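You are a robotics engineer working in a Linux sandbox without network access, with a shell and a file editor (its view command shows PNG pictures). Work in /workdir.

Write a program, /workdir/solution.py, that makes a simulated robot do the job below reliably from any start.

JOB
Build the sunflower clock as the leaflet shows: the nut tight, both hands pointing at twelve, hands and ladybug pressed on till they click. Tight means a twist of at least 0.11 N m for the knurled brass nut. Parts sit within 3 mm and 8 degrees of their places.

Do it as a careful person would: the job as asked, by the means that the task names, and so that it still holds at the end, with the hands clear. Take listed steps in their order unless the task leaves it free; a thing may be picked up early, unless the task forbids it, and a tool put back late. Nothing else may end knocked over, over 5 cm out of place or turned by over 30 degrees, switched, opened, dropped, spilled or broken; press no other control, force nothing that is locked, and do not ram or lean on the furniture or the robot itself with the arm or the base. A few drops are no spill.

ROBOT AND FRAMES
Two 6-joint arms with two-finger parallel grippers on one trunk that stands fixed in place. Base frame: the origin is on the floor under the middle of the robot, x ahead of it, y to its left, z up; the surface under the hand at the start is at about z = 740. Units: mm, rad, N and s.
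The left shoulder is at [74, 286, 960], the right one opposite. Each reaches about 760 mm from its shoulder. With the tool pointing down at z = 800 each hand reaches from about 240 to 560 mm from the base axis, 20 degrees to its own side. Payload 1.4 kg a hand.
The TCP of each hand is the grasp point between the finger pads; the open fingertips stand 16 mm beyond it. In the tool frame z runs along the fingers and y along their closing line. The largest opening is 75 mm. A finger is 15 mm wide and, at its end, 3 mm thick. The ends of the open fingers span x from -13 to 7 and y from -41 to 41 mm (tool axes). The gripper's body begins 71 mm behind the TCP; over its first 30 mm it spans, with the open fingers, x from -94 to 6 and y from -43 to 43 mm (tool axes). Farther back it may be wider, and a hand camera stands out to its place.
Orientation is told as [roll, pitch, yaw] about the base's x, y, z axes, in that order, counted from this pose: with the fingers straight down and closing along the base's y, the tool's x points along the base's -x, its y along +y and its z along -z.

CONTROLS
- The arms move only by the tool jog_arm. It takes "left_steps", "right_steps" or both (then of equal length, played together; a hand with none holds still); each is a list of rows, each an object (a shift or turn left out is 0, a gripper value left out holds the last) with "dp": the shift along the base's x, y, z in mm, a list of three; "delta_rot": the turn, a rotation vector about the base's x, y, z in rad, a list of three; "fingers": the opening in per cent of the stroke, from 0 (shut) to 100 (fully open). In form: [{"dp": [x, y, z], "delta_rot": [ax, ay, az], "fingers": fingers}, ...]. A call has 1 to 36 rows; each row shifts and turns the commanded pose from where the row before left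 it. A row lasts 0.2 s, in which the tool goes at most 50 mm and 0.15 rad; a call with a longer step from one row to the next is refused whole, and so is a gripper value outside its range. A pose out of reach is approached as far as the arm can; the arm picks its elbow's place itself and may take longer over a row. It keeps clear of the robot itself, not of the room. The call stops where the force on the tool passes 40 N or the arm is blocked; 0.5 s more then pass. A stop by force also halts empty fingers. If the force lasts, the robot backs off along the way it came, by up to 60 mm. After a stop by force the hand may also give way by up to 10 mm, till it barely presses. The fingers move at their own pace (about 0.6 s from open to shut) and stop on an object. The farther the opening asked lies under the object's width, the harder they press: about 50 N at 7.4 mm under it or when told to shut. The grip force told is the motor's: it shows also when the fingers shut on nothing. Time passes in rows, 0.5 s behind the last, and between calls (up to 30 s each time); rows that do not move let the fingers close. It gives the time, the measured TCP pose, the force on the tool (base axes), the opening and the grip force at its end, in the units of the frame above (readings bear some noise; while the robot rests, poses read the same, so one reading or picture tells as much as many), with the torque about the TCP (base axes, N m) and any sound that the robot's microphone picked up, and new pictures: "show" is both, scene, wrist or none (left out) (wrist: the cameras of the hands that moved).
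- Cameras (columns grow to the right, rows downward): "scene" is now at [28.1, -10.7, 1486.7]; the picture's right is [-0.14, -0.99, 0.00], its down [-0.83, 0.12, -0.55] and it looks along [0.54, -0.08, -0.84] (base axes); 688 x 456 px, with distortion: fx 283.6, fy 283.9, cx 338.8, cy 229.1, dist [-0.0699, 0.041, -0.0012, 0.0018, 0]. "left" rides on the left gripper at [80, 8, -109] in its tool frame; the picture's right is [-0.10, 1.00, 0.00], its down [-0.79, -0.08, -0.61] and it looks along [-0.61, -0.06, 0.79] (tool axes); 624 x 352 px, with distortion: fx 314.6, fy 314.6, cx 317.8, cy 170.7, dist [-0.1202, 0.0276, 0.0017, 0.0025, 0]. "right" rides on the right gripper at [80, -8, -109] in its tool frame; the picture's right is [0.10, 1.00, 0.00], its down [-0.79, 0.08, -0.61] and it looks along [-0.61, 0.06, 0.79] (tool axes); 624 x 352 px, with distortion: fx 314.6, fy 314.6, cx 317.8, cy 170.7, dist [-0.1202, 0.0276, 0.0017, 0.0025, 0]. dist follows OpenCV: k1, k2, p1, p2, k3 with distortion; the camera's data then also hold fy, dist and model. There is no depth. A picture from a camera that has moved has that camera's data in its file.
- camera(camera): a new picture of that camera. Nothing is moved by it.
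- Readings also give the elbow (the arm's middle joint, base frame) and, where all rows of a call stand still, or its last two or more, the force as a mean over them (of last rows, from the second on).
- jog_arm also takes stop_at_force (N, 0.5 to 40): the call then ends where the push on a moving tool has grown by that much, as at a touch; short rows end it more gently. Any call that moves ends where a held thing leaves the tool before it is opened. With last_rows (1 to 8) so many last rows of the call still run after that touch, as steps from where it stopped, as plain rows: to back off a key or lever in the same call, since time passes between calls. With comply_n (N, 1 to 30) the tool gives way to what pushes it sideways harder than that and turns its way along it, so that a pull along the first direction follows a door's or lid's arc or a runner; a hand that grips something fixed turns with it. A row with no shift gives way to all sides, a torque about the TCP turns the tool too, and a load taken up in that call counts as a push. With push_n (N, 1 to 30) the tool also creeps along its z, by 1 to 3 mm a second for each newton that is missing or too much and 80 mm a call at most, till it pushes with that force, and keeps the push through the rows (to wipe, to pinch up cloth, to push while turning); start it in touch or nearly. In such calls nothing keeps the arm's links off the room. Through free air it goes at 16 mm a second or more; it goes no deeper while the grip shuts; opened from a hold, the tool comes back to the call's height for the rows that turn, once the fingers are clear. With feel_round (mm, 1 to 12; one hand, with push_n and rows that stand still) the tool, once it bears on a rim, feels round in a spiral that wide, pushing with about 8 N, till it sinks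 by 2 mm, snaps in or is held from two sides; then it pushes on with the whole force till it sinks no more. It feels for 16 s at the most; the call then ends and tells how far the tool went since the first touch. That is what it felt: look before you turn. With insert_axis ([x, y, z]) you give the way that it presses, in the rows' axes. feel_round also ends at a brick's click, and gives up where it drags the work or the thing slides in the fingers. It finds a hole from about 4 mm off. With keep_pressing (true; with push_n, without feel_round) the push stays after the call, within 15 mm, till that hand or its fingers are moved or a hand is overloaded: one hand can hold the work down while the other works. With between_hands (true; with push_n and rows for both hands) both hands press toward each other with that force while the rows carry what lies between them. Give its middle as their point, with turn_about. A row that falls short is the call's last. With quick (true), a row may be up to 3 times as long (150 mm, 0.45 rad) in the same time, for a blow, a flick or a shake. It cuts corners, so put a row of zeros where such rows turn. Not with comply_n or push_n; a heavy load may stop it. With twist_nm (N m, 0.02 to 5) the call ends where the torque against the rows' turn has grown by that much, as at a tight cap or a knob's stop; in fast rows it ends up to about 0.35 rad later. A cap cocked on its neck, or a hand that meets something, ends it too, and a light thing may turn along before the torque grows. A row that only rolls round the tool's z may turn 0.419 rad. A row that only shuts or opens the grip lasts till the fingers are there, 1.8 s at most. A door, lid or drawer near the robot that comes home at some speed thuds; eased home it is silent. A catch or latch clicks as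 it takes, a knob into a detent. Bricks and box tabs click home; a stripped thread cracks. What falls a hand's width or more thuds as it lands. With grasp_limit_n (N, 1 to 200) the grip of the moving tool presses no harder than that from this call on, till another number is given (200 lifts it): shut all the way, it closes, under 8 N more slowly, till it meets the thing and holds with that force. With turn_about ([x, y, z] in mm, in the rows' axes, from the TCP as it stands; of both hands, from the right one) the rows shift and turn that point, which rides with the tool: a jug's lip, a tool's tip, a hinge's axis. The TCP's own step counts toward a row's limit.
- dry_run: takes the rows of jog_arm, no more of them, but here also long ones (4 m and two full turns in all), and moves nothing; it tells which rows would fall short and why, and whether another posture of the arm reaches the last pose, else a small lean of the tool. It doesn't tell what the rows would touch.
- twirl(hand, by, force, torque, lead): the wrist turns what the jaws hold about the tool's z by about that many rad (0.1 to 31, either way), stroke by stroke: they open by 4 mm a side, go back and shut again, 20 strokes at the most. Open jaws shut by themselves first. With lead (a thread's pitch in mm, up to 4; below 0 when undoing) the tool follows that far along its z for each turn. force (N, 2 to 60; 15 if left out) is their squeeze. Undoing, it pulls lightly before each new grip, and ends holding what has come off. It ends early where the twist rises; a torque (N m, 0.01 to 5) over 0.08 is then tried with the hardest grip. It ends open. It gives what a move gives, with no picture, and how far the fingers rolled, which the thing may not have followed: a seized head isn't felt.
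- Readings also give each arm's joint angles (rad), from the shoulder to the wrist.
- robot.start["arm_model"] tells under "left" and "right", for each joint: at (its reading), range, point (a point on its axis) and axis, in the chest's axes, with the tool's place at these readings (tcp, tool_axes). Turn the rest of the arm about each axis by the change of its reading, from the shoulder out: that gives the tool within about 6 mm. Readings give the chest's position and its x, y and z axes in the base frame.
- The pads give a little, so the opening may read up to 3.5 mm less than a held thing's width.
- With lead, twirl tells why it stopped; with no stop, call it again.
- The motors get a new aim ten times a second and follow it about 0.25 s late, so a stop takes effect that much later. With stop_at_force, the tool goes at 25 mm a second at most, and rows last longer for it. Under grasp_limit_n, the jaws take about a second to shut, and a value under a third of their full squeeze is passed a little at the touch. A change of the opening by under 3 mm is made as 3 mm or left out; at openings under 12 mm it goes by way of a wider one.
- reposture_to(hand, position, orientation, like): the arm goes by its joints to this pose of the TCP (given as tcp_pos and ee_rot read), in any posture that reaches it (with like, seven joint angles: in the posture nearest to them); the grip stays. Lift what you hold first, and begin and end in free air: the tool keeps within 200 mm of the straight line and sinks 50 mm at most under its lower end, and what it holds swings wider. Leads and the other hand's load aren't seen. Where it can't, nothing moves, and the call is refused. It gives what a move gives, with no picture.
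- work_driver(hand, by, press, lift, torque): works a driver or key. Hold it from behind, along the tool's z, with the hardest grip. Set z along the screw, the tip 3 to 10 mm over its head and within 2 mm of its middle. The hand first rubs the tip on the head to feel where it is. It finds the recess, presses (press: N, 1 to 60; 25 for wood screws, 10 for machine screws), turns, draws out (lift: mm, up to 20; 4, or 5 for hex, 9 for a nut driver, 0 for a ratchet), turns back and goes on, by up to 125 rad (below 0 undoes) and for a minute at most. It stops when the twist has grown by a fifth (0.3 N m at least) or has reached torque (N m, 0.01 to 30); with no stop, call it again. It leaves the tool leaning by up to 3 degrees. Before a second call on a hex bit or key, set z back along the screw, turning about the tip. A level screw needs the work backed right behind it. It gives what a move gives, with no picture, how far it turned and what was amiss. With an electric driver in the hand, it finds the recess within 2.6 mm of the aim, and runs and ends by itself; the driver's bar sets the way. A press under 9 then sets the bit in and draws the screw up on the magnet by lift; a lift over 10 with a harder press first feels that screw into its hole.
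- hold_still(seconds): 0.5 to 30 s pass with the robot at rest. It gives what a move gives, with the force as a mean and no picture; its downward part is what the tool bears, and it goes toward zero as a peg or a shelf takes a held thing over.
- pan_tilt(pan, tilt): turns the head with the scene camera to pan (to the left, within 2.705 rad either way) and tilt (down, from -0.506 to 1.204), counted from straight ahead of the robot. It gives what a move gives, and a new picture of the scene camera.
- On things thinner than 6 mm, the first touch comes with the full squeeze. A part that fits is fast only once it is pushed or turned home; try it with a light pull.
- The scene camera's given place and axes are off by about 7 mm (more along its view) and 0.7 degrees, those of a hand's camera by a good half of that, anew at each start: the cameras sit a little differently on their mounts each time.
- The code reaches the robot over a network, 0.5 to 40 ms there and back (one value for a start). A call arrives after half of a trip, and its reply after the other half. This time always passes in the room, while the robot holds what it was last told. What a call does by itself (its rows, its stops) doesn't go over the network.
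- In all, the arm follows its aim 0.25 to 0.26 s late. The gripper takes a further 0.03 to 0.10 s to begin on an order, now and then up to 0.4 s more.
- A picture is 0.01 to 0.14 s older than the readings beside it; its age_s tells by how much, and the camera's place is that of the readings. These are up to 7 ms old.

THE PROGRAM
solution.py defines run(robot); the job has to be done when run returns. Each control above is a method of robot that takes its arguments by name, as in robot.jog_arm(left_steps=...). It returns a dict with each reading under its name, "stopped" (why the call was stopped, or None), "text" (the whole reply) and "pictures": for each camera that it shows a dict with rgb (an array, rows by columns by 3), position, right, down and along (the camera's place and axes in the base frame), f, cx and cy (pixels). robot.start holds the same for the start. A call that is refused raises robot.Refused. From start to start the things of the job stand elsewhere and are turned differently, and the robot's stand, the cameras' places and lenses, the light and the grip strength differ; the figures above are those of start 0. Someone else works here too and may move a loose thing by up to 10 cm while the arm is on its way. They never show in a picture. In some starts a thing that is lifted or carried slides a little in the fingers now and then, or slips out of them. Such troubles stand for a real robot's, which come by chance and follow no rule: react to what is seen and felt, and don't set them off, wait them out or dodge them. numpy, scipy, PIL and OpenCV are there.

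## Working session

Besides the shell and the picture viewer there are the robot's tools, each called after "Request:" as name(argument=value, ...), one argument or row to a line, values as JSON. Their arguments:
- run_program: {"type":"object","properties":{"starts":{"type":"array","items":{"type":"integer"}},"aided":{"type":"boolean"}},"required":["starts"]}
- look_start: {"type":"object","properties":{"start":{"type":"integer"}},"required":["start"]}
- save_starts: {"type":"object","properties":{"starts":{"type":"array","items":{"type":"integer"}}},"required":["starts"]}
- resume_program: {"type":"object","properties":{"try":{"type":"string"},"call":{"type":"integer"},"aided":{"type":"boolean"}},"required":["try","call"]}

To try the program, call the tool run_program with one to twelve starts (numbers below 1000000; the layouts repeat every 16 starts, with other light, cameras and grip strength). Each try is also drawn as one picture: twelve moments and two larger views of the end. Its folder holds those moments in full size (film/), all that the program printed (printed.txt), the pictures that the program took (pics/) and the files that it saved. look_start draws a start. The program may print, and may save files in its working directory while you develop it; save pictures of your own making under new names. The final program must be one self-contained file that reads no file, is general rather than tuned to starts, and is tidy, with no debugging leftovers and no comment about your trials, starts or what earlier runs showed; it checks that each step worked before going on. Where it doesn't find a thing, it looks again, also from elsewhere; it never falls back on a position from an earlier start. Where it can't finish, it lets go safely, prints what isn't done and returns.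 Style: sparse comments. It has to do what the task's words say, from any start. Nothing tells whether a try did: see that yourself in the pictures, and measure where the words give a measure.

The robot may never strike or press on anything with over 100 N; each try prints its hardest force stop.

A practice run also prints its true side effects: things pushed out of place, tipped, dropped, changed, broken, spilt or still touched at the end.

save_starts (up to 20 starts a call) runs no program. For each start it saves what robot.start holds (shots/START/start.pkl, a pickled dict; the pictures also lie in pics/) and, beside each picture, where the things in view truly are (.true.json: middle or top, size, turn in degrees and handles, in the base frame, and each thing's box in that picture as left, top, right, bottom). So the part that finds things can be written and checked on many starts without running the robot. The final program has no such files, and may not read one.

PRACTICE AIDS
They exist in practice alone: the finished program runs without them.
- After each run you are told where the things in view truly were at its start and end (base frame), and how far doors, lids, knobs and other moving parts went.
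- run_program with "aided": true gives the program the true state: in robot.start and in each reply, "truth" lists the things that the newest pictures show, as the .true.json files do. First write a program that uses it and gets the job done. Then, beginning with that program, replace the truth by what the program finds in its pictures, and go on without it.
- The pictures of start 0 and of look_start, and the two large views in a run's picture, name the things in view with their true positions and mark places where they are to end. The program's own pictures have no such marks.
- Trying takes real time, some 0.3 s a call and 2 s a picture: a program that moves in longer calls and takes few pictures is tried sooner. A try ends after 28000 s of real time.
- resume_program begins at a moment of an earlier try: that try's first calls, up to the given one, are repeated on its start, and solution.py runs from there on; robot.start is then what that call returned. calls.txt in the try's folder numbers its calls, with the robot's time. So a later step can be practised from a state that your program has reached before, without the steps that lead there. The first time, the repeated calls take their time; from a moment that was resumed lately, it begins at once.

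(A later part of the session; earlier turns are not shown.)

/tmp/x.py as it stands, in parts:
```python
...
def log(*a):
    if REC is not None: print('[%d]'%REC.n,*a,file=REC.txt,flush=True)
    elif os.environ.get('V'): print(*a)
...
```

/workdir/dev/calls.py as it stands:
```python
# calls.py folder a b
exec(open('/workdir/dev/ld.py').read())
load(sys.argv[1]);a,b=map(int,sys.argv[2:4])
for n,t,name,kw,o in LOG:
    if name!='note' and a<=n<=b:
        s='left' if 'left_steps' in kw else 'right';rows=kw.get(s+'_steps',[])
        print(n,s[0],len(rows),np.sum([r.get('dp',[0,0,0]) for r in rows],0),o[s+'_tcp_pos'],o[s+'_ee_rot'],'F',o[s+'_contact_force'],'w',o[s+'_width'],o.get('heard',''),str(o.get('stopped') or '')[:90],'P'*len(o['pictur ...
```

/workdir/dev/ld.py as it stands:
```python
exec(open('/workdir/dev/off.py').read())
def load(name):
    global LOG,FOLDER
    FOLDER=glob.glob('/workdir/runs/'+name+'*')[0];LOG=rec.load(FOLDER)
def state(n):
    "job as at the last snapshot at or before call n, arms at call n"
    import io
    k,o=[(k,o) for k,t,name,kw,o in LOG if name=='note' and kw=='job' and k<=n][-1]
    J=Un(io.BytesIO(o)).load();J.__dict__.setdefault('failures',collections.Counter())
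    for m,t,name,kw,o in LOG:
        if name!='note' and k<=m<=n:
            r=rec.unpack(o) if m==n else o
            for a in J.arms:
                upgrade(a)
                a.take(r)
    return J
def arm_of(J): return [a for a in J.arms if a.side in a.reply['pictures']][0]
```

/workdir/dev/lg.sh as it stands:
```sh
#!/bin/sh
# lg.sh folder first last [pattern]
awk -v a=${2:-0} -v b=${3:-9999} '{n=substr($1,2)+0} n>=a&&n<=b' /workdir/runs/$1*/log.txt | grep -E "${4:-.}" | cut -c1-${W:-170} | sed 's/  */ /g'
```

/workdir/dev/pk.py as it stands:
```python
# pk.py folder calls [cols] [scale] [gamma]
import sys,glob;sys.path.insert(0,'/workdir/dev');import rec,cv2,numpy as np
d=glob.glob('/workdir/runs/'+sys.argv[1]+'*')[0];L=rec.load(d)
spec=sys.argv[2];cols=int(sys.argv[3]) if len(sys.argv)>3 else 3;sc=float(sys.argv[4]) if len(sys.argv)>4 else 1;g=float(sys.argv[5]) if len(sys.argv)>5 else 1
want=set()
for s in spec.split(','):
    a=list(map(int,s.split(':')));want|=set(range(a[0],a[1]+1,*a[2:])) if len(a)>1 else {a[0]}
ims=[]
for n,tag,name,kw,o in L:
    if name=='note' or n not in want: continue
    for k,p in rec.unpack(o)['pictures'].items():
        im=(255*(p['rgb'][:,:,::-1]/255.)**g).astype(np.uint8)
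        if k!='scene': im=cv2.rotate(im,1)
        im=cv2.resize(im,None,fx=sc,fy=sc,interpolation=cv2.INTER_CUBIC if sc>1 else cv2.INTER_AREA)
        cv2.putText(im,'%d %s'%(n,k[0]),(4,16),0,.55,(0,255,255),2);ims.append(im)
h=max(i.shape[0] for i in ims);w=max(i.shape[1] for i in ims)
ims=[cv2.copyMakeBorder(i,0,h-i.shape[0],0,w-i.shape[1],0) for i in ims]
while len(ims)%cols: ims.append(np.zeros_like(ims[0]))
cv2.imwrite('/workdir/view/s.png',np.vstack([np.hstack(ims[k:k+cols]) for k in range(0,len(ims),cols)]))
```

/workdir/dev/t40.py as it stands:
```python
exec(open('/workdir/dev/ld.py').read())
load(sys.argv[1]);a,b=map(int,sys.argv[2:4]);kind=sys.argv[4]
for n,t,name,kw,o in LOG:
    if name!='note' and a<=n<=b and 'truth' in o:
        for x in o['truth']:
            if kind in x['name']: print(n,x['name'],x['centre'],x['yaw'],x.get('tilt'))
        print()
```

Request:
run_program(
  starts=[80,81,82,83,84,85,86,87,88,89,90,91],
  aided=true,
)

```text
start 80: the program ran to its end; ended at 92 s after 31 calls; force stops 0; side effects: none; picture: runs/042_start80/film.png
truly, at the start (base frame, mm): green clock back middle [411.0, -200.0, 758.0], turned -90.0 degrees; black clock movement middle [497.0, -407.0, 772.0], turned -102.0 degrees; orange petal middle [262.0, 14.0, 747.0], turned -147.0 degrees; yellow petal middle [269.0, -66.0, 747.0], turned 47.0 degrees; yellow petal middle [270.0, 196.0, 747.0], turned 86.0 degrees; orange petal middle [394.0, -58.0, 747.0], turned 84.0 degrees; yellow petal middle [342.0, 83.0, 747.0], turned -99.0 degrees; yellow petal middle [650.0, 106.0, 747.0], turned -130.0 degrees; orange petal middle [291.0, 299.0, 747.0], turned 85.0 degrees; yellow petal middle [479.0, -71.0, 747.0], turned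 -159.0 degrees; yellow petal middle [566.0, 209.0, 747.0], turned -1.0 degrees; orange petal middle [383.0, 268.0, 747.0], turned 97.0 degrees; yellow petal middle [496.0, 26.0, 747.0], turned 123.0 degrees; yellow petal middle [420.0, 78.0, 747.0], turned -87.0 degrees; brown clock dial middle [558.0, -563.0, 771.0], turned -114.0 degrees; green leaf middle [277.0, -326.0, 747.0], turned -2.0 degrees
truly, at the end (base frame, mm): green clock back middle [403.0, -181.0, 758.0], turned -86.0 degrees; black clock movement middle [488.0, -247.0, 768.0], turned 96.0 degrees; orange petal middle [262.0, 14.0, 747.0], turned -147.0 degrees; yellow petal middle [269.0, -66.0, 747.0], turned 47.0 degrees; yellow petal middle [270.0, 196.0, 747.0], turned 86.0 degrees; orange petal middle [394.0, -58.0, 747.0], turned 84.0 degrees; yellow petal middle [342.0, 83.0, 747.0], turned -99.0 degrees; yellow petal middle [650.0, 106.0, 747.0], turned -130.0 degrees; orange petal middle [291.0, 299.0, 747.0], turned 85.0 degrees; yellow petal middle [479.0, -71.0, 747.0], turned -159.0 degrees; yellow petal middle [566.0, 209.0, 747.0], turned -1.0 degrees; orange petal middle [383.0, 268.0, 747.0], turned 97.0 degrees; yellow petal middle [496.0, 26.0, 747.0], turned 123.0 degrees; yellow petal middle [420.0, 78.0, 747.0], turned -87.0 degrees; brown clock dial middle [558.0, -563.0, 771.0], turned -114.0 degrees; green leaf middle [277.0, -326.0, 747.0], turned -2.0 degrees
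missing [] leaflet True wall 509.0
TROUBLE the movement isn't under the fingers

start 81: the program ran to its end; ended at 102 s after 30 calls; force stops 0; side effects: none; picture: runs/042_start81/film.png
truly, at the start (base frame, mm): green clock back middle [380.0, -193.0, 758.0], turned -90.0 degrees; black clock movement middle [555.0, -401.0, 772.0], turned 110.0 degrees; orange petal middle [313.0, -16.0, 747.0], turned -62.0 degrees; yellow petal middle [418.0, 298.0, 747.0], turned 5.0 degrees; yellow petal middle [368.0, 79.0, 747.0], turned -15.0 degrees; orange petal middle [607.0, -53.0, 747.0], turned 157.0 degrees; yellow petal middle [284.0, 118.0, 747.0], turned -59.0 degrees; yellow petal middle [461.0, -58.0, 747.0], turned 166.0 degrees; orange petal middle [566.0, -240.0, 747.0], turned -120.0 degrees; yellow petal middle [486.0, 79.0, 747.0], turned -82.0 degrees; yellow petal middle [328.0, 239.0, 747.0], turned -139.0 degrees; orange petal middle [242.0, -8.0, 747.0], turned 79.0 degrees; yellow petal middle [591.0, 162.0, 747.0], turned 169.0 degrees; yellow petal middle [592.0, 47.0, 747.0], turned -151.0 degrees; brown clock dial middle [514.0, -603.0, 771.0], turned -96.0 degrees; green leaf middle [283.0, -399.0, 747.0], turned -115.0 degrees
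truly, at the end (base frame, mm): green clock back middle [380.0, -193.0, 758.0], turned -90.0 degrees; black clock movement middle [555.0, -401.0, 772.0], turned 110.0 degrees; orange petal middle [313.0, -16.0, 747.0], turned -62.0 degrees; yellow petal middle [418.0, 298.0, 747.0], turned 5.0 degrees; yellow petal middle [368.0, 79.0, 747.0], turned -15.0 degrees; orange petal middle [607.0, -53.0, 747.0], turned 157.0 degrees; yellow petal middle [284.0, 118.0, 747.0], turned -59.0 degrees; yellow petal middle [461.0, -58.0, 747.0], turned 166.0 degrees; orange petal middle [566.0, -240.0, 747.0], turned -120.0 degrees; yellow petal middle [486.0, 79.0, 747.0], turned -82.0 degrees; yellow petal middle [328.0, 239.0, 747.0], turned -139.0 degrees; orange petal middle [242.0, -8.0, 747.0], turned 79.0 degrees; yellow petal middle [591.0, 162.0, 747.0], turned 169.0 degrees; yellow petal middle [592.0, 47.0, 747.0], turned -151.0 degrees; green leaf middle [283.0, -399.0, 747.0], turned -115.0 degrees; green leaf middle [369.0, -379.0, 747.0], turned -61.0 degrees
missing [] leaflet True wall 525.0

start 82: the program ran to its end; ended at 82 s after 30 calls; force stops 0; side effects: none; picture: runs/042_start82/film.png
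truly, at the start (base frame, mm): green clock back middle [411.0, -100.0, 758.0], turned -90.0 degrees; black clock movement middle [450.0, -322.0, 772.0], turned 133.0 degrees; orange petal middle [396.0, 95.0, 747.0], turned -165.0 degrees; yellow petal middle [345.0, 33.0, 747.0], turned -175.0 degrees; yellow petal middle [322.0, 400.0, 747.0], turned -15.0 degrees; orange petal middle [344.0, 320.0, 747.0], turned 114.0 degrees; yellow petal middle [267.0, 311.0, 747.0], turned 62.0 degrees; yellow petal middle [290.0, 108.0, 747.0], turned -149.0 degrees; orange petal middle [590.0, 83.0, 747.0], turned -88.0 degrees; yellow petal middle [581.0, -240.0, 747.0], turned -54.0 degrees; yellow petal middle [409.0, 197.0, 747.0], turned -95.0 degrees; orange petal middle [447.0, 24.0, 747.0], turned -175.0 degrees; yellow petal middle [575.0, 223.0, 747.0], turned -44.0 degrees; yellow petal middle [631.0, -63.0, 747.0], turned 101.0 degrees; brown clock dial middle [589.0, -478.0, 771.0], turned -101.0 degrees; green leaf middle [290.0, -297.0, 747.0], turned -107.0 degrees
truly, at the end (base frame, mm): green clock back middle [411.0, -100.0, 758.0], turned -90.0 degrees; black clock movement middle [450.0, -322.0, 772.0], turned 133.0 degrees; orange petal middle [396.0, 95.0, 747.0], turned -165.0 degrees; yellow petal middle [345.0, 33.0, 747.0], turned -175.0 degrees; yellow petal middle [322.0, 400.0, 747.0], turned -15.0 degrees; orange petal middle [344.0, 320.0, 747.0], turned 114.0 degrees; yellow petal middle [267.0, 311.0, 747.0], turned 62.0 degrees; yellow petal middle [290.0, 108.0, 747.0], turned -149.0 degrees; orange petal middle [590.0, 83.0, 747.0], turned -88.0 degrees; yellow petal middle [581.0, -240.0, 747.0], turned -54.0 degrees; yellow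 petal middle [409.0, 197.0, 747.0], turned -95.0 degrees; orange petal middle [447.0, 24.0, 747.0], turned -175.0 degrees; yellow petal middle [575.0, 223.0, 747.0], turned -44.0 degrees; yellow petal middle [631.0, -63.0, 747.0], turned 101.0 degrees; brown clock dial middle [589.0, -478.0, 771.0], turned -101.0 degrees; green leaf middle [290.0, -297.0, 747.0], turned -107.0 degrees
missing [] leaflet True wall 625.0

start 83: the program ran to its end; ended at 75 s after 26 calls; force stops 0; side effects: none; picture: runs/042_start83/film.png
truly, at the start (base frame, mm): green clock back middle [405.0, -208.0, 758.0], turned -89.0 degrees; black clock movement middle [438.0, -396.0, 772.0], turned -90.0 degrees; orange petal middle [322.0, -70.0, 747.0], turned 31.0 degrees; yellow petal middle [645.0, 156.0, 747.0], turned 122.0 degrees; yellow petal middle [263.0, 241.0, 747.0], turned 27.0 degrees; orange petal middle [475.0, -64.0, 747.0], turned 132.0 degrees; yellow petal middle [274.0, 141.0, 747.0], turned -77.0 degrees; yellow petal middle [389.0, 265.0, 747.0], turned 84.0 degrees; orange petal middle [550.0, 101.0, 747.0], turned -10.0 degrees; yellow petal middle [601.0, 7.0, 747.0], turned 60.0 degrees; yellow petal middle [479.0, 246.0, 747.0], turned -7.0 degrees; orange petal middle [451.0, 89.0, 747.0], turned -151.0 degrees; yellow petal middle [362.0, 84.0, 747.0], turned 97.0 degrees; yellow petal middle [599.0, -181.0, 747.0], turned -45.0 degrees; brown clock dial middle [544.0, -575.0, 771.0], turned -122.0 degrees; green leaf middle [281.0, -438.0, 747.0], turned 52.0 degrees
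truly, at the end (base frame, mm): green clock back middle [405.0, -208.0, 758.0], turned -89.0 degrees; black clock movement middle [438.0, -396.0, 772.0], turned -90.0 degrees; orange petal middle [322.0, -70.0, 747.0], turned 31.0 degrees; yellow petal middle [645.0, 156.0, 747.0], turned 122.0 degrees; yellow petal middle [263.0, 241.0, 747.0], turned 27.0 degrees; orange petal middle [475.0, -64.0, 747.0], turned 132.0 degrees; yellow petal middle [274.0, 141.0, 747.0], turned -77.0 degrees; yellow petal middle [389.0, 265.0, 747.0], turned 84.0 degrees; orange petal middle [550.0, 101.0, 747.0], turned -10.0 degrees; yellow petal middle [601.0, 7.0, 747.0], turned 60.0 degrees; yellow petal middle [479.0, 246.0, 747.0], turned -7.0 degrees; orange petal middle [451.0, 89.0, 747.0], turned -151.0 degrees; yellow petal middle [362.0, 84.0, 747.0], turned 97.0 degrees; yellow petal middle [599.0, -181.0, 747.0], turned -45.0 degrees; brown clock dial middle [544.0, -575.0, 771.0], turned -122.0 degrees; green leaf middle [281.0, -438.0, 747.0], turned 52.0 degrees
missing [] leaflet False wall 679.996316615364

start 84: the program ran to its end; ended at 89 s after 31 calls; force stops 0; side effects: none; picture: runs/042_start84/film.png
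truly, at the start (base frame, mm): green clock back middle [377.0, -47.0, 758.0], turned -88.0 degrees; black clock movement middle [440.0, -216.0, 772.0], turned -123.0 degrees; orange petal middle [254.0, 196.0, 747.0], turned -89.0 degrees; yellow petal middle [380.0, 326.0, 747.0], turned 63.0 degrees; yellow petal middle [483.0, 350.0, 747.0], turned -170.0 degrees; orange petal middle [287.0, 393.0, 747.0], turned -110.0 degrees; yellow petal middle [312.0, 303.0, 747.0], turned 101.0 degrees; yellow petal middle [324.0, 495.0, 747.0], turned 34.0 degrees; orange petal middle [389.0, 104.0, 747.0], turned 30.0 degrees; yellow petal middle [658.0, 288.0, 747.0], turned 22.0 degrees; yellow petal middle [558.0, 475.0, 747.0], turned 78.0 degrees; orange petal middle [509.0, 241.0, 747.0], turned -131.0 degrees; yellow petal middle [364.0, 215.0, 747.0], turned 22.0 degrees; yellow petal middle [561.0, 154.0, 747.0], turned 20.0 degrees; brown clock dial middle [521.0, -382.0, 771.0], turned -91.0 degrees; green leaf middle [266.0, -247.0, 747.0], turned 80.0 degrees
truly, at the end (base frame, mm): green clock back middle [377.0, -47.0, 758.0], turned -88.0 degrees; black clock movement middle [440.0, -216.0, 772.0], turned -123.0 degrees; orange petal middle [254.0, 196.0, 747.0], turned -89.0 degrees; yellow petal middle [380.0, 326.0, 747.0], turned 63.0 degrees; yellow petal middle [483.0, 350.0, 747.0], turned -170.0 degrees; orange petal middle [287.0, 393.0, 747.0], turned -110.0 degrees; yellow petal middle [312.0, 303.0, 747.0], turned 101.0 degrees; yellow petal middle [324.0, 495.0, 747.0], turned 34.0 degrees; orange petal middle [389.0, 104.0, 747.0], turned 30.0 degrees; yellow petal middle [658.0, 288.0, 747.0], turned 22.0 degrees; yellow petal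 middle [558.0, 475.0, 747.0], turned 78.0 degrees; orange petal middle [509.0, 241.0, 747.0], turned -131.0 degrees; yellow petal middle [364.0, 215.0, 747.0], turned 22.0 degrees; yellow petal middle [561.0, 154.0, 747.0], turned 20.0 degrees; brown clock dial middle [521.0, -382.0, 771.0], turned -91.0 degrees; green leaf middle [266.0, -247.0, 747.0], turned 80.0 degrees
missing [] leaflet True wall 725.0

start 85: the program ran to its end; ended at 97 s after 34 calls; force stops 0; side effects: none; picture: runs/042_start85/film.png
truly, at the start (base frame, mm): green clock back middle [409.0, -35.0, 758.0], turned -89.0 degrees; black clock movement middle [428.0, -211.0, 772.0], turned -122.0 degrees; orange petal middle [341.0, 104.0, 747.0], turned 164.0 degrees; yellow petal middle [523.0, 273.0, 747.0], turned 36.0 degrees; yellow petal middle [362.0, 538.0, 747.0], turned -88.0 degrees; orange petal middle [359.0, 193.0, 747.0], turned 92.0 degrees; yellow petal middle [268.0, 289.0, 747.0], turned 39.0 degrees; yellow petal middle [424.0, 426.0, 747.0], turned -110.0 degrees; orange petal middle [374.0, 285.0, 747.0], turned 60.0 degrees; yellow petal middle [535.0, 357.0, 747.0], turned 7.0 degrees; yellow petal middle [287.0, 191.0, 747.0], turned 29.0 degrees; orange petal middle [510.0, 193.0, 747.0], turned 172.0 degrees; yellow petal middle [605.0, 150.0, 747.0], turned -63.0 degrees; yellow petal middle [476.0, 105.0, 747.0], turned -7.0 degrees; brown clock dial middle [563.0, -387.0, 771.0], turned -123.0 degrees; green leaf middle [282.0, -194.0, 747.0], turned -102.0 degrees
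truly, at the end (base frame, mm): green clock back middle [409.0, -35.0, 758.0], turned -89.0 degrees; black clock movement middle [428.0, -211.0, 772.0], turned -122.0 degrees; orange petal middle [341.0, 104.0, 747.0], turned 164.0 degrees; yellow petal middle [523.0, 273.0, 747.0], turned 36.0 degrees; yellow petal middle [362.0, 538.0, 747.0], turned -88.0 degrees; orange petal middle [359.0, 193.0, 747.0], turned 92.0 degrees; yellow petal middle [268.0, 289.0, 747.0], turned 39.0 degrees; yellow petal middle [424.0, 426.0, 747.0], turned -110.0 degrees; orange petal middle [374.0, 285.0, 747.0], turned 60.0 degrees; yellow petal middle [535.0, 357.0, 747.0], turned 7.0 degrees; yellow petal middle [287.0, 191.0, 747.0], turned 29.0 degrees; orange petal middle [510.0, 193.0, 747.0], turned 172.0 degrees; yellow petal middle [605.0, 150.0, 747.0], turned -63.0 degrees; yellow petal middle [476.0, 105.0, 747.0], turned -7.0 degrees; brown clock dial middle [563.0, -387.0, 771.0], turned -123.0 degrees; green leaf middle [282.0, -194.0, 747.0], turned -102.0 degrees
missing [] leaflet True wall 721.0

start 86: the program ran to its end; ended at 76 s after 30 calls; force stops 0; side effects: none; picture: runs/042_start86/film.png
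truly, at the start (base frame, mm): green clock back middle [441.0, -76.0, 758.0], turned -99.0 degrees; black clock movement middle [614.0, -254.0, 772.0], turned 96.0 degrees; orange petal middle [341.0, 84.0, 747.0], turned 68.0 degrees; yellow petal middle [363.0, 402.0, 747.0], turned -172.0 degrees; yellow petal middle [677.0, 286.0, 747.0], turned 58.0 degrees; orange petal middle [375.0, 333.0, 747.0], turned -19.0 degrees; yellow petal middle [304.0, 187.0, 747.0], turned -98.0 degrees; yellow petal middle [389.0, 218.0, 747.0], turned 113.0 degrees; orange petal middle [523.0, 206.0, 747.0], turned -114.0 degrees; yellow petal middle [690.0, 172.0, 747.0], turned 19.0 degrees; yellow petal middle [535.0, 344.0, 747.0], turned -150.0 degrees; orange petal middle [662.0, 47.0, 747.0], turned -7.0 degrees; yellow petal middle [499.0, 100.0, 747.0], turned 5.0 degrees; yellow petal middle [671.0, -96.0, 747.0], turned 123.0 degrees; brown clock dial middle [618.0, -476.0, 771.0], turned -99.0 degrees; green leaf middle [347.0, -267.0, 747.0], turned -150.0 degrees
truly, at the end (base frame, mm): green clock back middle [441.0, -76.0, 758.0], turned -99.0 degrees; black clock movement middle [614.0, -254.0, 772.0], turned 96.0 degrees; orange petal middle [341.0, 84.0, 747.0], turned 68.0 degrees; yellow petal middle [363.0, 402.0, 747.0], turned -172.0 degrees; yellow petal middle [677.0, 286.0, 747.0], turned 58.0 degrees; orange petal middle [375.0, 333.0, 747.0], turned -19.0 degrees; yellow petal middle [304.0, 187.0, 747.0], turned -98.0 degrees; yellow petal middle [389.0, 218.0, 747.0], turned 113.0 degrees; orange petal middle [523.0, 206.0, 747.0], turned -114.0 degrees; yellow petal middle [690.0, 172.0, 747.0], turned 19.0 degrees; yellow petal middle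 [535.0, 344.0, 747.0], turned -150.0 degrees; orange petal middle [662.0, 47.0, 747.0], turned -7.0 degrees; yellow petal middle [499.0, 100.0, 747.0], turned 5.0 degrees; yellow petal middle [671.0, -96.0, 747.0], turned 123.0 degrees; brown clock dial middle [618.0, -476.0, 771.0], turned -99.0 degrees; green leaf middle [347.0, -267.0, 747.0], turned -150.0 degrees
missing [] leaflet True wall 613.0

start 87: the program ran to its end; ended at 98 s after 33 calls; force stops 0; side effects: none; picture: runs/042_start87/film.png
truly, at the start (base frame, mm): green clock back middle [446.0, -117.0, 758.0], turned -107.0 degrees; black clock movement middle [478.0, -354.0, 772.0], turned -77.0 degrees; orange petal middle [382.0, 92.0, 747.0], turned -136.0 degrees; yellow petal middle [587.0, 260.0, 747.0], turned -86.0 degrees; yellow petal middle [362.0, 447.0, 747.0], turned 36.0 degrees; orange petal middle [475.0, 122.0, 747.0], turned -8.0 degrees; yellow petal middle [458.0, 296.0, 747.0], turned -77.0 degrees; yellow petal middle [670.0, 116.0, 747.0], turned -3.0 degrees; orange petal middle [372.0, 343.0, 747.0], turned 56.0 degrees; yellow petal middle [581.0, 83.0, 747.0], turned 96.0 degrees; yellow petal middle [506.0, 376.0, 747.0], turned -177.0 degrees; orange petal middle [437.0, 201.0, 747.0], turned -61.0 degrees; yellow petal middle [663.0, -150.0, 747.0], turned -24.0 degrees; yellow petal middle [674.0, 11.0, 747.0], turned 171.0 degrees; brown clock dial middle [570.0, -491.0, 771.0], turned -93.0 degrees; green leaf middle [329.0, -335.0, 747.0], turned 138.0 degrees
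truly, at the end (base frame, mm): green clock back middle [446.0, -117.0, 758.0], turned -107.0 degrees; black clock movement middle [478.0, -354.0, 772.0], turned -77.0 degrees; orange petal middle [382.0, 92.0, 747.0], turned -136.0 degrees; yellow petal middle [587.0, 260.0, 747.0], turned -86.0 degrees; yellow petal middle [362.0, 447.0, 747.0], turned 36.0 degrees; orange petal middle [475.0, 122.0, 747.0], turned -8.0 degrees; yellow petal middle [458.0, 296.0, 747.0], turned -77.0 degrees; yellow petal middle [670.0, 116.0, 747.0], turned -3.0 degrees; orange petal middle [372.0, 343.0, 747.0], turned 56.0 degrees; yellow petal middle [581.0, 83.0, 747.0], turned 96.0 degrees; yellow petal middle [506.0, 376.0, 747.0], turned -177.0 degrees; orange petal middle [437.0, 201.0, 747.0], turned -61.0 degrees; yellow petal middle [663.0, -150.0, 747.0], turned -24.0 degrees; yellow petal middle [674.0, 11.0, 747.0], turned 171.0 degrees; brown clock dial middle [570.0, -491.0, 771.0], turned -93.0 degrees; green leaf middle [329.0, -335.0, 747.0], turned 138.0 degrees
missing [] leaflet True wall 604.5771897453938
TROUBLE the ladybug isn't under the fingers

start 88: the program ran to its end; ended at 88 s after 31 calls; force stops 0; side effects: none; picture: runs/042_start88/film.png
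truly, at the start (base frame, mm): green clock back middle [485.0, -79.0, 758.0], turned -90.0 degrees; black clock movement middle [531.0, -255.0, 772.0], turned -69.0 degrees; orange petal middle [612.0, 78.0, 747.0], turned 117.0 degrees; yellow petal middle [526.0, 129.0, 747.0], turned -135.0 degrees; yellow petal middle [361.0, 390.0, 747.0], turned -135.0 degrees; orange petal middle [497.0, 334.0, 747.0], turned 16.0 degrees; yellow petal middle [638.0, 210.0, 747.0], turned 151.0 degrees; yellow petal middle [535.0, 398.0, 747.0], turned -168.0 degrees; orange petal middle [422.0, 146.0, 747.0], turned -17.0 degrees; yellow petal middle [499.0, 217.0, 747.0], turned 85.0 degrees; yellow petal middle [349.0, 199.0, 747.0], turned -97.0 degrees; orange petal middle [695.0, -23.0, 747.0], turned 88.0 degrees; yellow petal middle [449.0, 427.0, 747.0], turned -117.0 degrees; yellow petal middle [675.0, -154.0, 747.0], turned -52.0 degrees; brown clock dial middle [675.0, -415.0, 771.0], turned -80.0 degrees; green leaf middle [375.0, -266.0, 747.0], turned -25.0 degrees
truly, at the end (base frame, mm): green clock back middle [485.0, -79.0, 758.0], turned -90.0 degrees; black clock movement middle [531.0, -255.0, 772.0], turned -69.0 degrees; orange petal middle [612.0, 78.0, 747.0], turned 117.0 degrees; yellow petal middle [526.0, 129.0, 747.0], turned -135.0 degrees; yellow petal middle [361.0, 390.0, 747.0], turned -135.0 degrees; orange petal middle [497.0, 334.0, 747.0], turned 16.0 degrees; yellow petal middle [638.0, 210.0, 747.0], turned 151.0 degrees; yellow petal middle [535.0, 398.0, 747.0], turned -168.0 degrees; orange petal middle [422.0, 146.0, 747.0], turned -17.0 degrees; yellow petal middle [499.0, 217.0, 747.0], turned 85.0 degrees; yellow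 petal middle [349.0, 199.0, 747.0], turned -97.0 degrees; orange petal middle [695.0, -23.0, 747.0], turned 88.0 degrees; yellow petal middle [449.0, 427.0, 747.0], turned -117.0 degrees; yellow petal middle [675.0, -154.0, 747.0], turned -52.0 degrees; brown clock dial middle [675.0, -415.0, 771.0], turned -80.0 degrees; green leaf middle [375.0, -266.0, 747.0], turned -25.0 degrees
missing [] leaflet True wall 673.0

start 89: the program ran to its end; ended at 91 s after 32 calls; force stops 0; side effects: none; picture: runs/042_start89/film.png
truly, at the start (base frame, mm): green clock back middle [570.0, -98.0, 758.0], turned 73.0 degrees; black clock movement middle [530.0, -312.0, 772.0], turned -98.0 degrees; orange petal middle [355.0, -25.0, 747.0], turned 11.0 degrees; yellow petal middle [395.0, 380.0, 747.0], turned 114.0 degrees; yellow petal middle [405.0, 159.0, 747.0], turned -3.0 degrees; orange petal middle [447.0, 83.0, 747.0], turned -44.0 degrees; yellow petal middle [571.0, 287.0, 747.0], turned -91.0 degrees; yellow petal middle [458.0, 287.0, 747.0], turned -111.0 degrees; orange petal middle [534.0, 104.0, 747.0], turned 76.0 degrees; yellow petal middle [597.0, 154.0, 747.0], turned 83.0 degrees; yellow petal middle [736.0, 171.0, 747.0], turned 73.0 degrees; orange petal middle [525.0, 189.0, 747.0], turned -7.0 degrees; yellow petal middle [651.0, 310.0, 747.0], turned -82.0 degrees; yellow petal middle [676.0, 80.0, 747.0], turned -68.0 degrees; brown clock dial middle [688.0, -430.0, 771.0], turned -80.0 degrees; green leaf middle [377.0, -304.0, 747.0], turned -56.0 degrees
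truly, at the end (base frame, mm): green clock back middle [570.0, -98.0, 758.0], turned 73.0 degrees; black clock movement middle [530.0, -312.0, 772.0], turned -98.0 degrees; orange petal middle [355.0, -25.0, 747.0], turned 11.0 degrees; yellow petal middle [395.0, 380.0, 747.0], turned 114.0 degrees; yellow petal middle [405.0, 159.0, 747.0], turned -3.0 degrees; orange petal middle [447.0, 83.0, 747.0], turned -44.0 degrees; yellow petal middle [571.0, 287.0, 747.0], turned -91.0 degrees; yellow petal middle [458.0, 287.0, 747.0], turned -111.0 degrees; orange petal middle [534.0, 104.0, 747.0], turned 76.0 degrees; yellow petal middle [597.0, 154.0, 747.0], turned 83.0 degrees; yellow petal middle [736.0, 171.0, 747.0], turned 73.0 degrees; orange petal middle [525.0, 189.0, 747.0], turned -7.0 degrees; yellow petal middle [651.0, 310.0, 747.0], turned -82.0 degrees; yellow petal middle [676.0, 80.0, 747.0], turned -68.0 degrees; brown clock dial middle [688.0, -430.0, 771.0], turned -80.0 degrees; green leaf middle [377.0, -304.0, 747.0], turned -56.0 degrees
missing [] leaflet True wall 649.0

start 90: the program ran to its end; ended at 92 s after 31 calls; force stops 0; side effects: none; picture: runs/042_start90/film.png
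truly, at the start (base frame, mm): green clock back middle [461.0, -100.0, 758.0], turned -90.0 degrees; black clock movement middle [663.0, -136.0, 772.0], turned 135.0 degrees; orange petal middle [374.0, 58.0, 747.0], turned 156.0 degrees; yellow petal middle [381.0, 173.0, 747.0], turned 100.0 degrees; yellow petal middle [400.0, 390.0, 747.0], turned 172.0 degrees; orange petal middle [593.0, 331.0, 747.0], turned 97.0 degrees; yellow petal middle [300.0, 208.0, 747.0], turned 33.0 degrees; yellow petal middle [357.0, 311.0, 747.0], turned 25.0 degrees; orange petal middle [661.0, -34.0, 747.0], turned 42.0 degrees; yellow petal middle [500.0, 118.0, 747.0], turned -103.0 degrees; yellow petal middle [512.0, 328.0, 747.0], turned -108.0 degrees; orange petal middle [571.0, 127.0, 747.0], turned -97.0 degrees; yellow petal middle [532.0, 231.0, 747.0], turned 27.0 degrees; yellow petal middle [664.0, 97.0, 747.0], turned 78.0 degrees; brown clock dial middle [648.0, -461.0, 771.0], turned -86.0 degrees; green leaf middle [313.0, -383.0, 747.0], turned 152.0 degrees
truly, at the end (base frame, mm): green clock back middle [461.0, -100.0, 758.0], turned -90.0 degrees; black clock movement middle [663.0, -136.0, 772.0], turned 135.0 degrees; orange petal middle [374.0, 58.0, 747.0], turned 156.0 degrees; yellow petal middle [381.0, 173.0, 747.0], turned 100.0 degrees; yellow petal middle [400.0, 390.0, 747.0], turned 172.0 degrees; orange petal middle [593.0, 331.0, 747.0], turned 97.0 degrees; yellow petal middle [300.0, 208.0, 747.0], turned 33.0 degrees; yellow petal middle [357.0, 311.0, 747.0], turned 25.0 degrees; orange petal middle [661.0, -34.0, 747.0], turned 42.0 degrees; yellow petal middle [500.0, 118.0, 747.0], turned -103.0 degrees; yellow petal middle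 [512.0, 328.0, 747.0], turned -108.0 degrees; orange petal middle [571.0, 127.0, 747.0], turned -97.0 degrees; yellow petal middle [532.0, 231.0, 747.0], turned 27.0 degrees; yellow petal middle [664.0, 97.0, 747.0], turned 78.0 degrees; brown clock dial middle [648.0, -461.0, 771.0], turned -86.0 degrees; green leaf middle [313.0, -383.0, 747.0], turned 152.0 degrees
missing [] leaflet True wall 585.0

start 91: the program ran to its end; ended at 90 s after 31 calls; force stops 0; side effects: none; picture: runs/042_start91/film.png
truly, at the start (base frame, mm): green clock back middle [511.0, -100.0, 758.0], turned -90.0 degrees; black clock movement middle [530.0, -318.0, 772.0], turned -119.0 degrees; orange petal middle [339.0, -115.0, 747.0], turned -91.0 degrees; yellow petal middle [392.0, 124.0, 747.0], turned 175.0 degrees; yellow petal middle [413.0, 295.0, 747.0], turned -174.0 degrees; orange petal middle [490.0, 271.0, 747.0], turned 81.0 degrees; yellow petal middle [415.0, 52.0, 747.0], turned 103.0 degrees; yellow petal middle [576.0, 414.0, 747.0], turned 4.0 degrees; orange petal middle [511.0, 39.0, 747.0], turned 57.0 degrees; yellow petal middle [698.0, 43.0, 747.0], turned 58.0 degrees; yellow petal middle [566.0, 344.0, 747.0], turned -146.0 degrees; orange petal middle [670.0, 240.0, 747.0], turned 156.0 degrees; yellow petal middle [566.0, 169.0, 747.0], turned 57.0 degrees; yellow petal middle [610.0, 49.0, 747.0], turned -113.0 degrees; brown clock dial middle [604.0, -471.0, 771.0], turned -92.0 degrees; green leaf middle [331.0, -219.0, 747.0], turned -68.0 degrees
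truly, at the end (base frame, mm): green clock back middle [576.0, -151.0, 758.0], turned -91.0 degrees; black clock movement middle [530.0, -318.0, 772.0], turned -119.0 degrees; orange petal middle [339.0, -115.0, 747.0], turned -91.0 degrees; yellow petal middle [392.0, 124.0, 747.0], turned 175.0 degrees; yellow petal middle [413.0, 295.0, 747.0], turned -174.0 degrees; orange petal middle [490.0, 271.0, 747.0], turned 81.0 degrees; yellow petal middle [415.0, 52.0, 747.0], turned 103.0 degrees; yellow petal middle [576.0, 414.0, 747.0], turned 4.0 degrees; orange petal middle [511.0, 39.0, 747.0], turned 57.0 degrees; yellow petal middle [698.0, 43.0, 747.0], turned 58.0 degrees; yellow petal middle [566.0, 344.0, 747.0], turned -146.0 degrees; orange petal middle [670.0, 240.0, 747.0], turned 156.0 degrees; yellow petal middle [566.0, 169.0, 747.0], turned 57.0 degrees; yellow petal middle [610.0, 49.0, 747.0], turned -113.0 degrees; brown clock dial middle [604.0, -471.0, 771.0], turned -92.0 degrees; green leaf middle [331.0, -219.0, 747.0], turned -68.0 degrees
missing [] leaflet True wall 621.0
```

```bash
cd /workdir; dev/lg.sh 042_start80 0 14; python dev/t40.py 042_start80 8 14 movement | grep .; echo; dev/lg.sh 042_start87 0 99 'lady|TROU'; echo;  dev/lg.sh 042_start91 0 10;  python dev/t40.py 042_start91 0 31 back | grep . | uniq -f1; python dev/pk.py 042_start80 9:13 3 0.7 0.8
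```

```text
[3] edge 454.0
[5] survey [] [('nut', array([ 317., -517.])), ('hou', array([ 361., -517.])), ('min', array([ 403., -517.])), ('mov', array([ 485., -400.])), ('ora', array([278., 23.])
[6] clock 0.89 499 [ 3.1 -6.8 -3.1 -2.5 -0.3 -2.6]
[6] cal [26. 1.2] [ 0.9 -0. 1.5 -3.5 -43.7 -2.1] [-0.5 -7.4 1.3] [ 1.2 -1.6] [0. 0.]
[7] clock 0.86 376 [ 1.4 -2.1 2.5 1.3 -0.3 -0.1]
[7] cal [29.2 27.7 4.2] [ -0. -0.3 2.5 7. -49.6 -51.3] [ 2.3 -6. 1.3] [0.7 0.2] [0. 0.]
[8] clock 0.92 392 [-3.2 -0.8 0.6 -0.1 0.2 0.2]
[8] cal [33.5 32.4 30.3 8.5] [ -0.2 -1.1 12.7 -3.7 -50.2 -50.7] [ 2.5 -6. 3. ] [-0.9 -0.3] [0. 0.]
[9] clock 0.79 341 [ 1.1 0.2 0.4 -0. -0.2 -0.1]
[9] cal [34.9 34. 33.9 34.4 9.9] [ -0.3 -0.5 13. -3.8 -51.3 -53.6] [ 2.5 -6.1 3.3] [-0.9 -0. ] [0. 0.]
[9] LOOK movement [ 484.2 -399.9] (0.0, 0.0)
[10] movement 0.26 0.31 0.31 0.26 39 [ 1.1 -1.4 -1.7 -0.1 0. -176.1]
[10] movement 0.94 0.77 0.77 0.78 118 [-0.7 -2.1 -2.4 0. 0. 4.1]
[11] movement 0.16 20 [ 1.1 -3.4 -0.5 0. 0.1 -0.2]
[11] TROUBLE the movement isn't under the fingers
[11] LOOK orange petal [277.2 23.1] (0.0, 3.141592653589793)
[12] orange petal 0.09 0.09 5 [-0.3 -0.9 -0.2 0. 0. -4.3]
[12] yellow petal 1.00 0.37 74 [ 3.9 -5.2 2.9 0.1 0.1 6.4]
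[12] orange petal 0.97 0.33 89 [ 0.8 -2.7 2.8 0. -0. 3.5]
[13] orange petal 0.95 78 [ 1.4 0.2 0.9 0. -0. -0.1]
[13] LOOK yellow petal [249.7 -81.9] (0.0, 0)
8 black clock movement [497.0, -407.0, 772.0] -102.0 0
9 black clock movement [497.0, -407.0, 772.0] -102.0 0
10 black clock movement [497.0, -407.0, 772.0] -102.0 0
11 black clock movement [490.0, -439.0, 772.0] -101.0 0
12 black clock movement [488.0, -247.0, 768.0] 96.0 90
13 black clock movement [488.0, -247.0, 768.0] 96.0 90
14 black clock movement [488.0, -247.0, 768.0] 96.0 90

[29] LOOK ladybug [ 679.6 -320.4] (-0.63, 3.691592653589793)
[30] ladybug 0.69 40 [-6.5 -8.2 -0. 0. -0. 0.4]
[30] ladybug 0.74 43 [ 1.9 -12.6 -0. 0. -0. 4.5]
[30] ladybug 0.69 41 [ 0.1 -0.2 -0. 0. -0. -0.4]
[30] LOOK ladybug [ 690. -322.2] (-0.85, 3.691592653589793)
[31] ladybug 0.80 45 [ 0.1 -2.2 -0. 0. 0. 1.9]
[33] ladybug 0.00 0 [-0. -0. -0. 0. 0. 0.]
[33] TROUBLE the ladybug isn't under the fingers

[3] edge 566.0
[5] survey [] [('nut', array([ 381., -445.])), ('hou', array([ 425., -445.])), ('min', array([ 467., -445.])), ('mov', array([ 533., -315.])), ('ora', array([496., 253.])
[6] clock 0.93 496 [-6.1 2.8 2.2 1.3 -1.7 -2.2]
[6] cal [25.8 1.6] [-1. -0.7 4.4 31.1 12.7 0.7] [8.9 2.5 0.1] [-7.2 -2. ] [0. 0.]
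[7] clock 0.93 416 [ 0.2 -0.8 1.1 0.7 -0.2 -0. ]
[7] cal [26.9 27.4 2.6] [ -1.7 -1.2 3.9 38.3 10.1 -30.3] [10.5 3.6 -0.3] [-7.8 -1.3] [0. 0.]
[8] clock 0.94 385 [-1.2 0.8 -0.7 0. -0. 0.1]
[8] cal [28. 28.6 28.1 3.7] [ -1.9 -1.6 3.7 39.2 10.2 -30.6] [10.6 3.7 -0.3] [-8.1 -1. ] [0. 0.]
[9] clock 0.88 358 [-0.3 0.4 0.1 -0.1 -0.2 -0. ]
[9] cal [28.8 29.3 29. 29.4 4.5] [ -2.2 -1.4 4.4 38.9 8.2 -36.6] [10.8 3.7 0. ] [-8.4 -0.6] [0. 0.]
[9] LOOK movement [ 524.2 -315.5] (0.0, 0.0)
[10] movement 0.93 0.80 0.76 0.77 119 [ 6.5 2. 0.5 -0.1 -0. 1.4]
0 green clock back [511.0, -100.0, 758.0] -90.0 0
13 green clock back [576.0, -151.0, 758.0] -91.0 0
```

View /workdir/view/s.png

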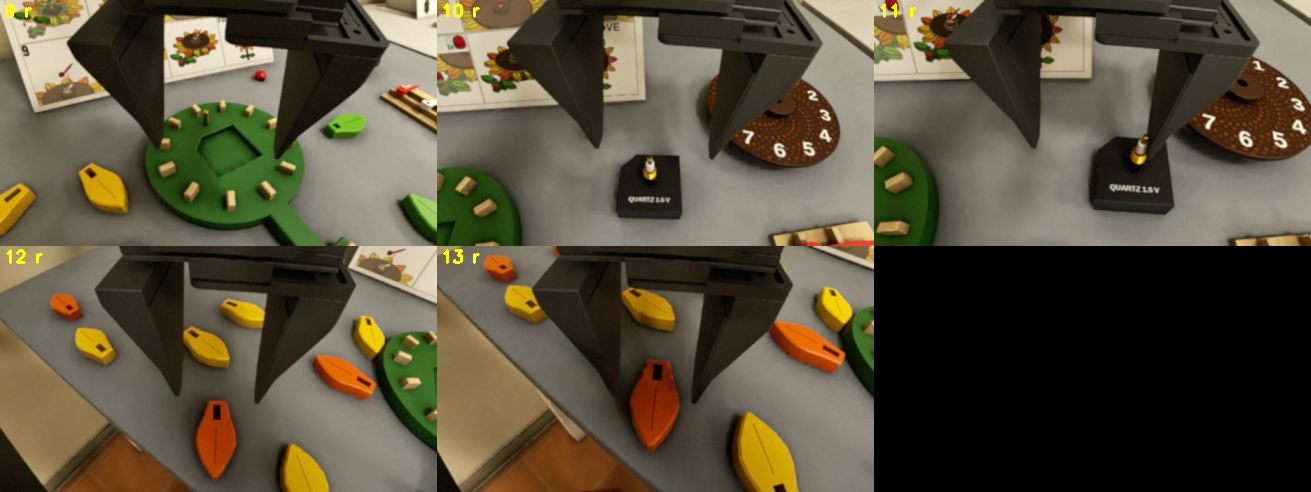

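```bash
cd /workdir && cat > dev/t60.py <<'E'
import sys,glob,re
for f in sorted(glob.glob('/workdir/runs/%s*/log.txt'%sys.argv[1])):
    kind=None;out=[];best={}
    for l in open(f):
        n=int(l[1:l.index(']')]);t=l[l.index(']')+1:].strip()
        if t.startswith('LOOK'):
            kind=re.match(r'LOOK ([a-z ]+) \[',t)[1];out.append([kind,{}]);continue
        if t.startswith('NOWAY'): out.append(['NO'+t[6:9],{}])
        if kind and t.startswith(kind+' ') and 'lead' not in t:
            v=t[len(kind):t.index('[')].split();s=max(map(float,v[:-1]));d=out[-1][1]
            if s>d.get(n,(0,))[0] or n not in d: d[n]=(s,int(v[-1]))
        if t.startswith('rack'): out[-1][1][n-.5]=(max(map(float,t.split()[1:3])),'R')
    print(f.split('/')[-2][-3:],' '.join(k[:3]+':'+','.join('%.0f/%s'%(100*s,c) for s,c in d.values()) for k,d in out))
E
python dev/t60.py 042; python dev/pk.py 042_start87 30:33 3 0.7 0.8; python dev/calls.py 042_start87 29 33
```

```text
t80 mov:94/118,16/20 ora:97/89,95/78 yel:100/87,98/89 lea:93/86,93/82 dia:100/150 dia:97/154,100/146 nut:82/R,64/63,45/42 hou:76/R,83/84,81/72 min:88/R,96/88,97/118 lad:64/36 lad:70/39,61/33
t81 mov:97/110,94/117 ora:94/90,93/84 yel:97/88,98/80 lea:100/94,100/88 dia:100/154,100/147 nut:93/R,86/85,76/71 hou:80/R,91/91,90/80 min:95/R,99/90,99/119 lad:85/44 lad:95/52,83/43
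t82 mov:95/120,94/118 ora:98/67,91/63 yel:99/90,95/77 lea:88/78,87/76 dia:100/152 dia:100/133,99/125 nut:91/R,78/76,62/58 hou:83/R,83/83,81/71 min:85/R,92/114,95/101 lad:90/48,80/42
t83 mov:99/127,95/119 ora:100/95,93/80 yel:93/74,98/68 lea:95/74,91/79 dia:100/166 dia:99/166,100/158 NOn: NOh: NOm: lad:92/48 lad:91/47,87/45
t84 mov:84/108,76/94 ora:93/65,92/57 yel:97/54,92/35 lea:93/86,91/80 dia:100/155,100/142 nut:92/R,74/74,52/49 hou:81/R,83/84,92/81 min:82/R,95/120,95/102 lad:71/40,62/34
t85 mov:79/101,70/87 ora:95/79,97/88 yel:87/72,92/47 lea:87/81,89/79 dia:100/156 dia:100/154,100/140 nut:90/R,93/93,81/77 hou:82/R,82/84,88/79 min:91/R,99/91,99/121 lad:65/44 lad:67/45,52/29
t86 mov:94/113,90/110 ora:91/81,86/70 yel:100/72,98/61 lea:100/92,100/84 dia:100/134,100/120 nut:88/R,68/67,65/61 hou:72/R,81/82,82/73 min:72/R,93/117,97/104 lad:70/38 lad:83/45
t87 mov:97/125,91/113 ora:98/79,96/69 yel:91/69,89/45 lea:94/87,91/81 dia:100/154 dia:100/162,100/154 nut:82/R,60/59,61/58 hou:71/R,79/80,76/68 min:92/R,99/100,99/125 lad:74/43 lad:80/45,0/0
t88 mov:96/118,95/118 ora:98/88,94/84 yel:90/58,89/48 lea:91/81,81/70 dia:90/150,99/116 nut:88/R,82/81,65/61 hou:83/R,86/88,88/79 min:84/R,94/118,94/103 lad:75/40 lad:69/36
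t89 mov:96/124,96/119 ora:100/96,99/90 yel:93/48,94/47 lea:99/85,93/83 dia:78/114,97/105 nut:88/R,74/73,59/56 hou:80/R,81/83,87/80 min:77/R,89/114,96/105 lad:82/45 lad:77/46,53/30
t90 mov:87/104,80/89 ora:97/88,98/87 yel:96/64,100/62 lea:97/89,91/77 dia:100/131 dia:94/161,100/114 nut:91/R,75/74,60/57 hou:91/R,94/89,90/96 min:77/R,93/120,96/105 lad:78/36,66/29
t91 mov:93/119,90/112 ora:95/88,90/75 yel:100/80,95/74 lea:83/78,88/77 dia:100/136,100/120 nut:92/R,83/82,68/64 hou:86/R,89/92,89/80 min:92/R,96/91,98/121 lad:81/49,59/37
29 r 5 [ -7.8 -18.6 -55.3] [428.8, -478.5, 810.6] [-0.122, 0.019, 1.218] F [0.0, 0.6, 0.9] w 23.0   P
30 r 14 [166.9 173.8  59.9] [590.2, -309.1, 868.7] [-0.021, -0.424, -0.026] F [-3.9, 0.9, 0.1] w 37.0   P
31 r 3 [10.7 -6.6 -0.4] [602.7, -312.1, 870.0] [-0.008, -0.428, -0.036] F [-1.5, -0.2, 0.3] w 37.0   P
32 r 13 [ 67.8  17.3 -55.2] [671.8, -296.9, 815.0] [0.15, -0.909, -1.035] F [-3.8, -0.7, 0.9] w 37.0   
33 r 5 [  0.3  -7.9 -21.9] [672.7, -301.1, 797.8] [0.162, -0.914, -1.046] F [-0.2, 0.4, -0.2] w 37.0   P
```

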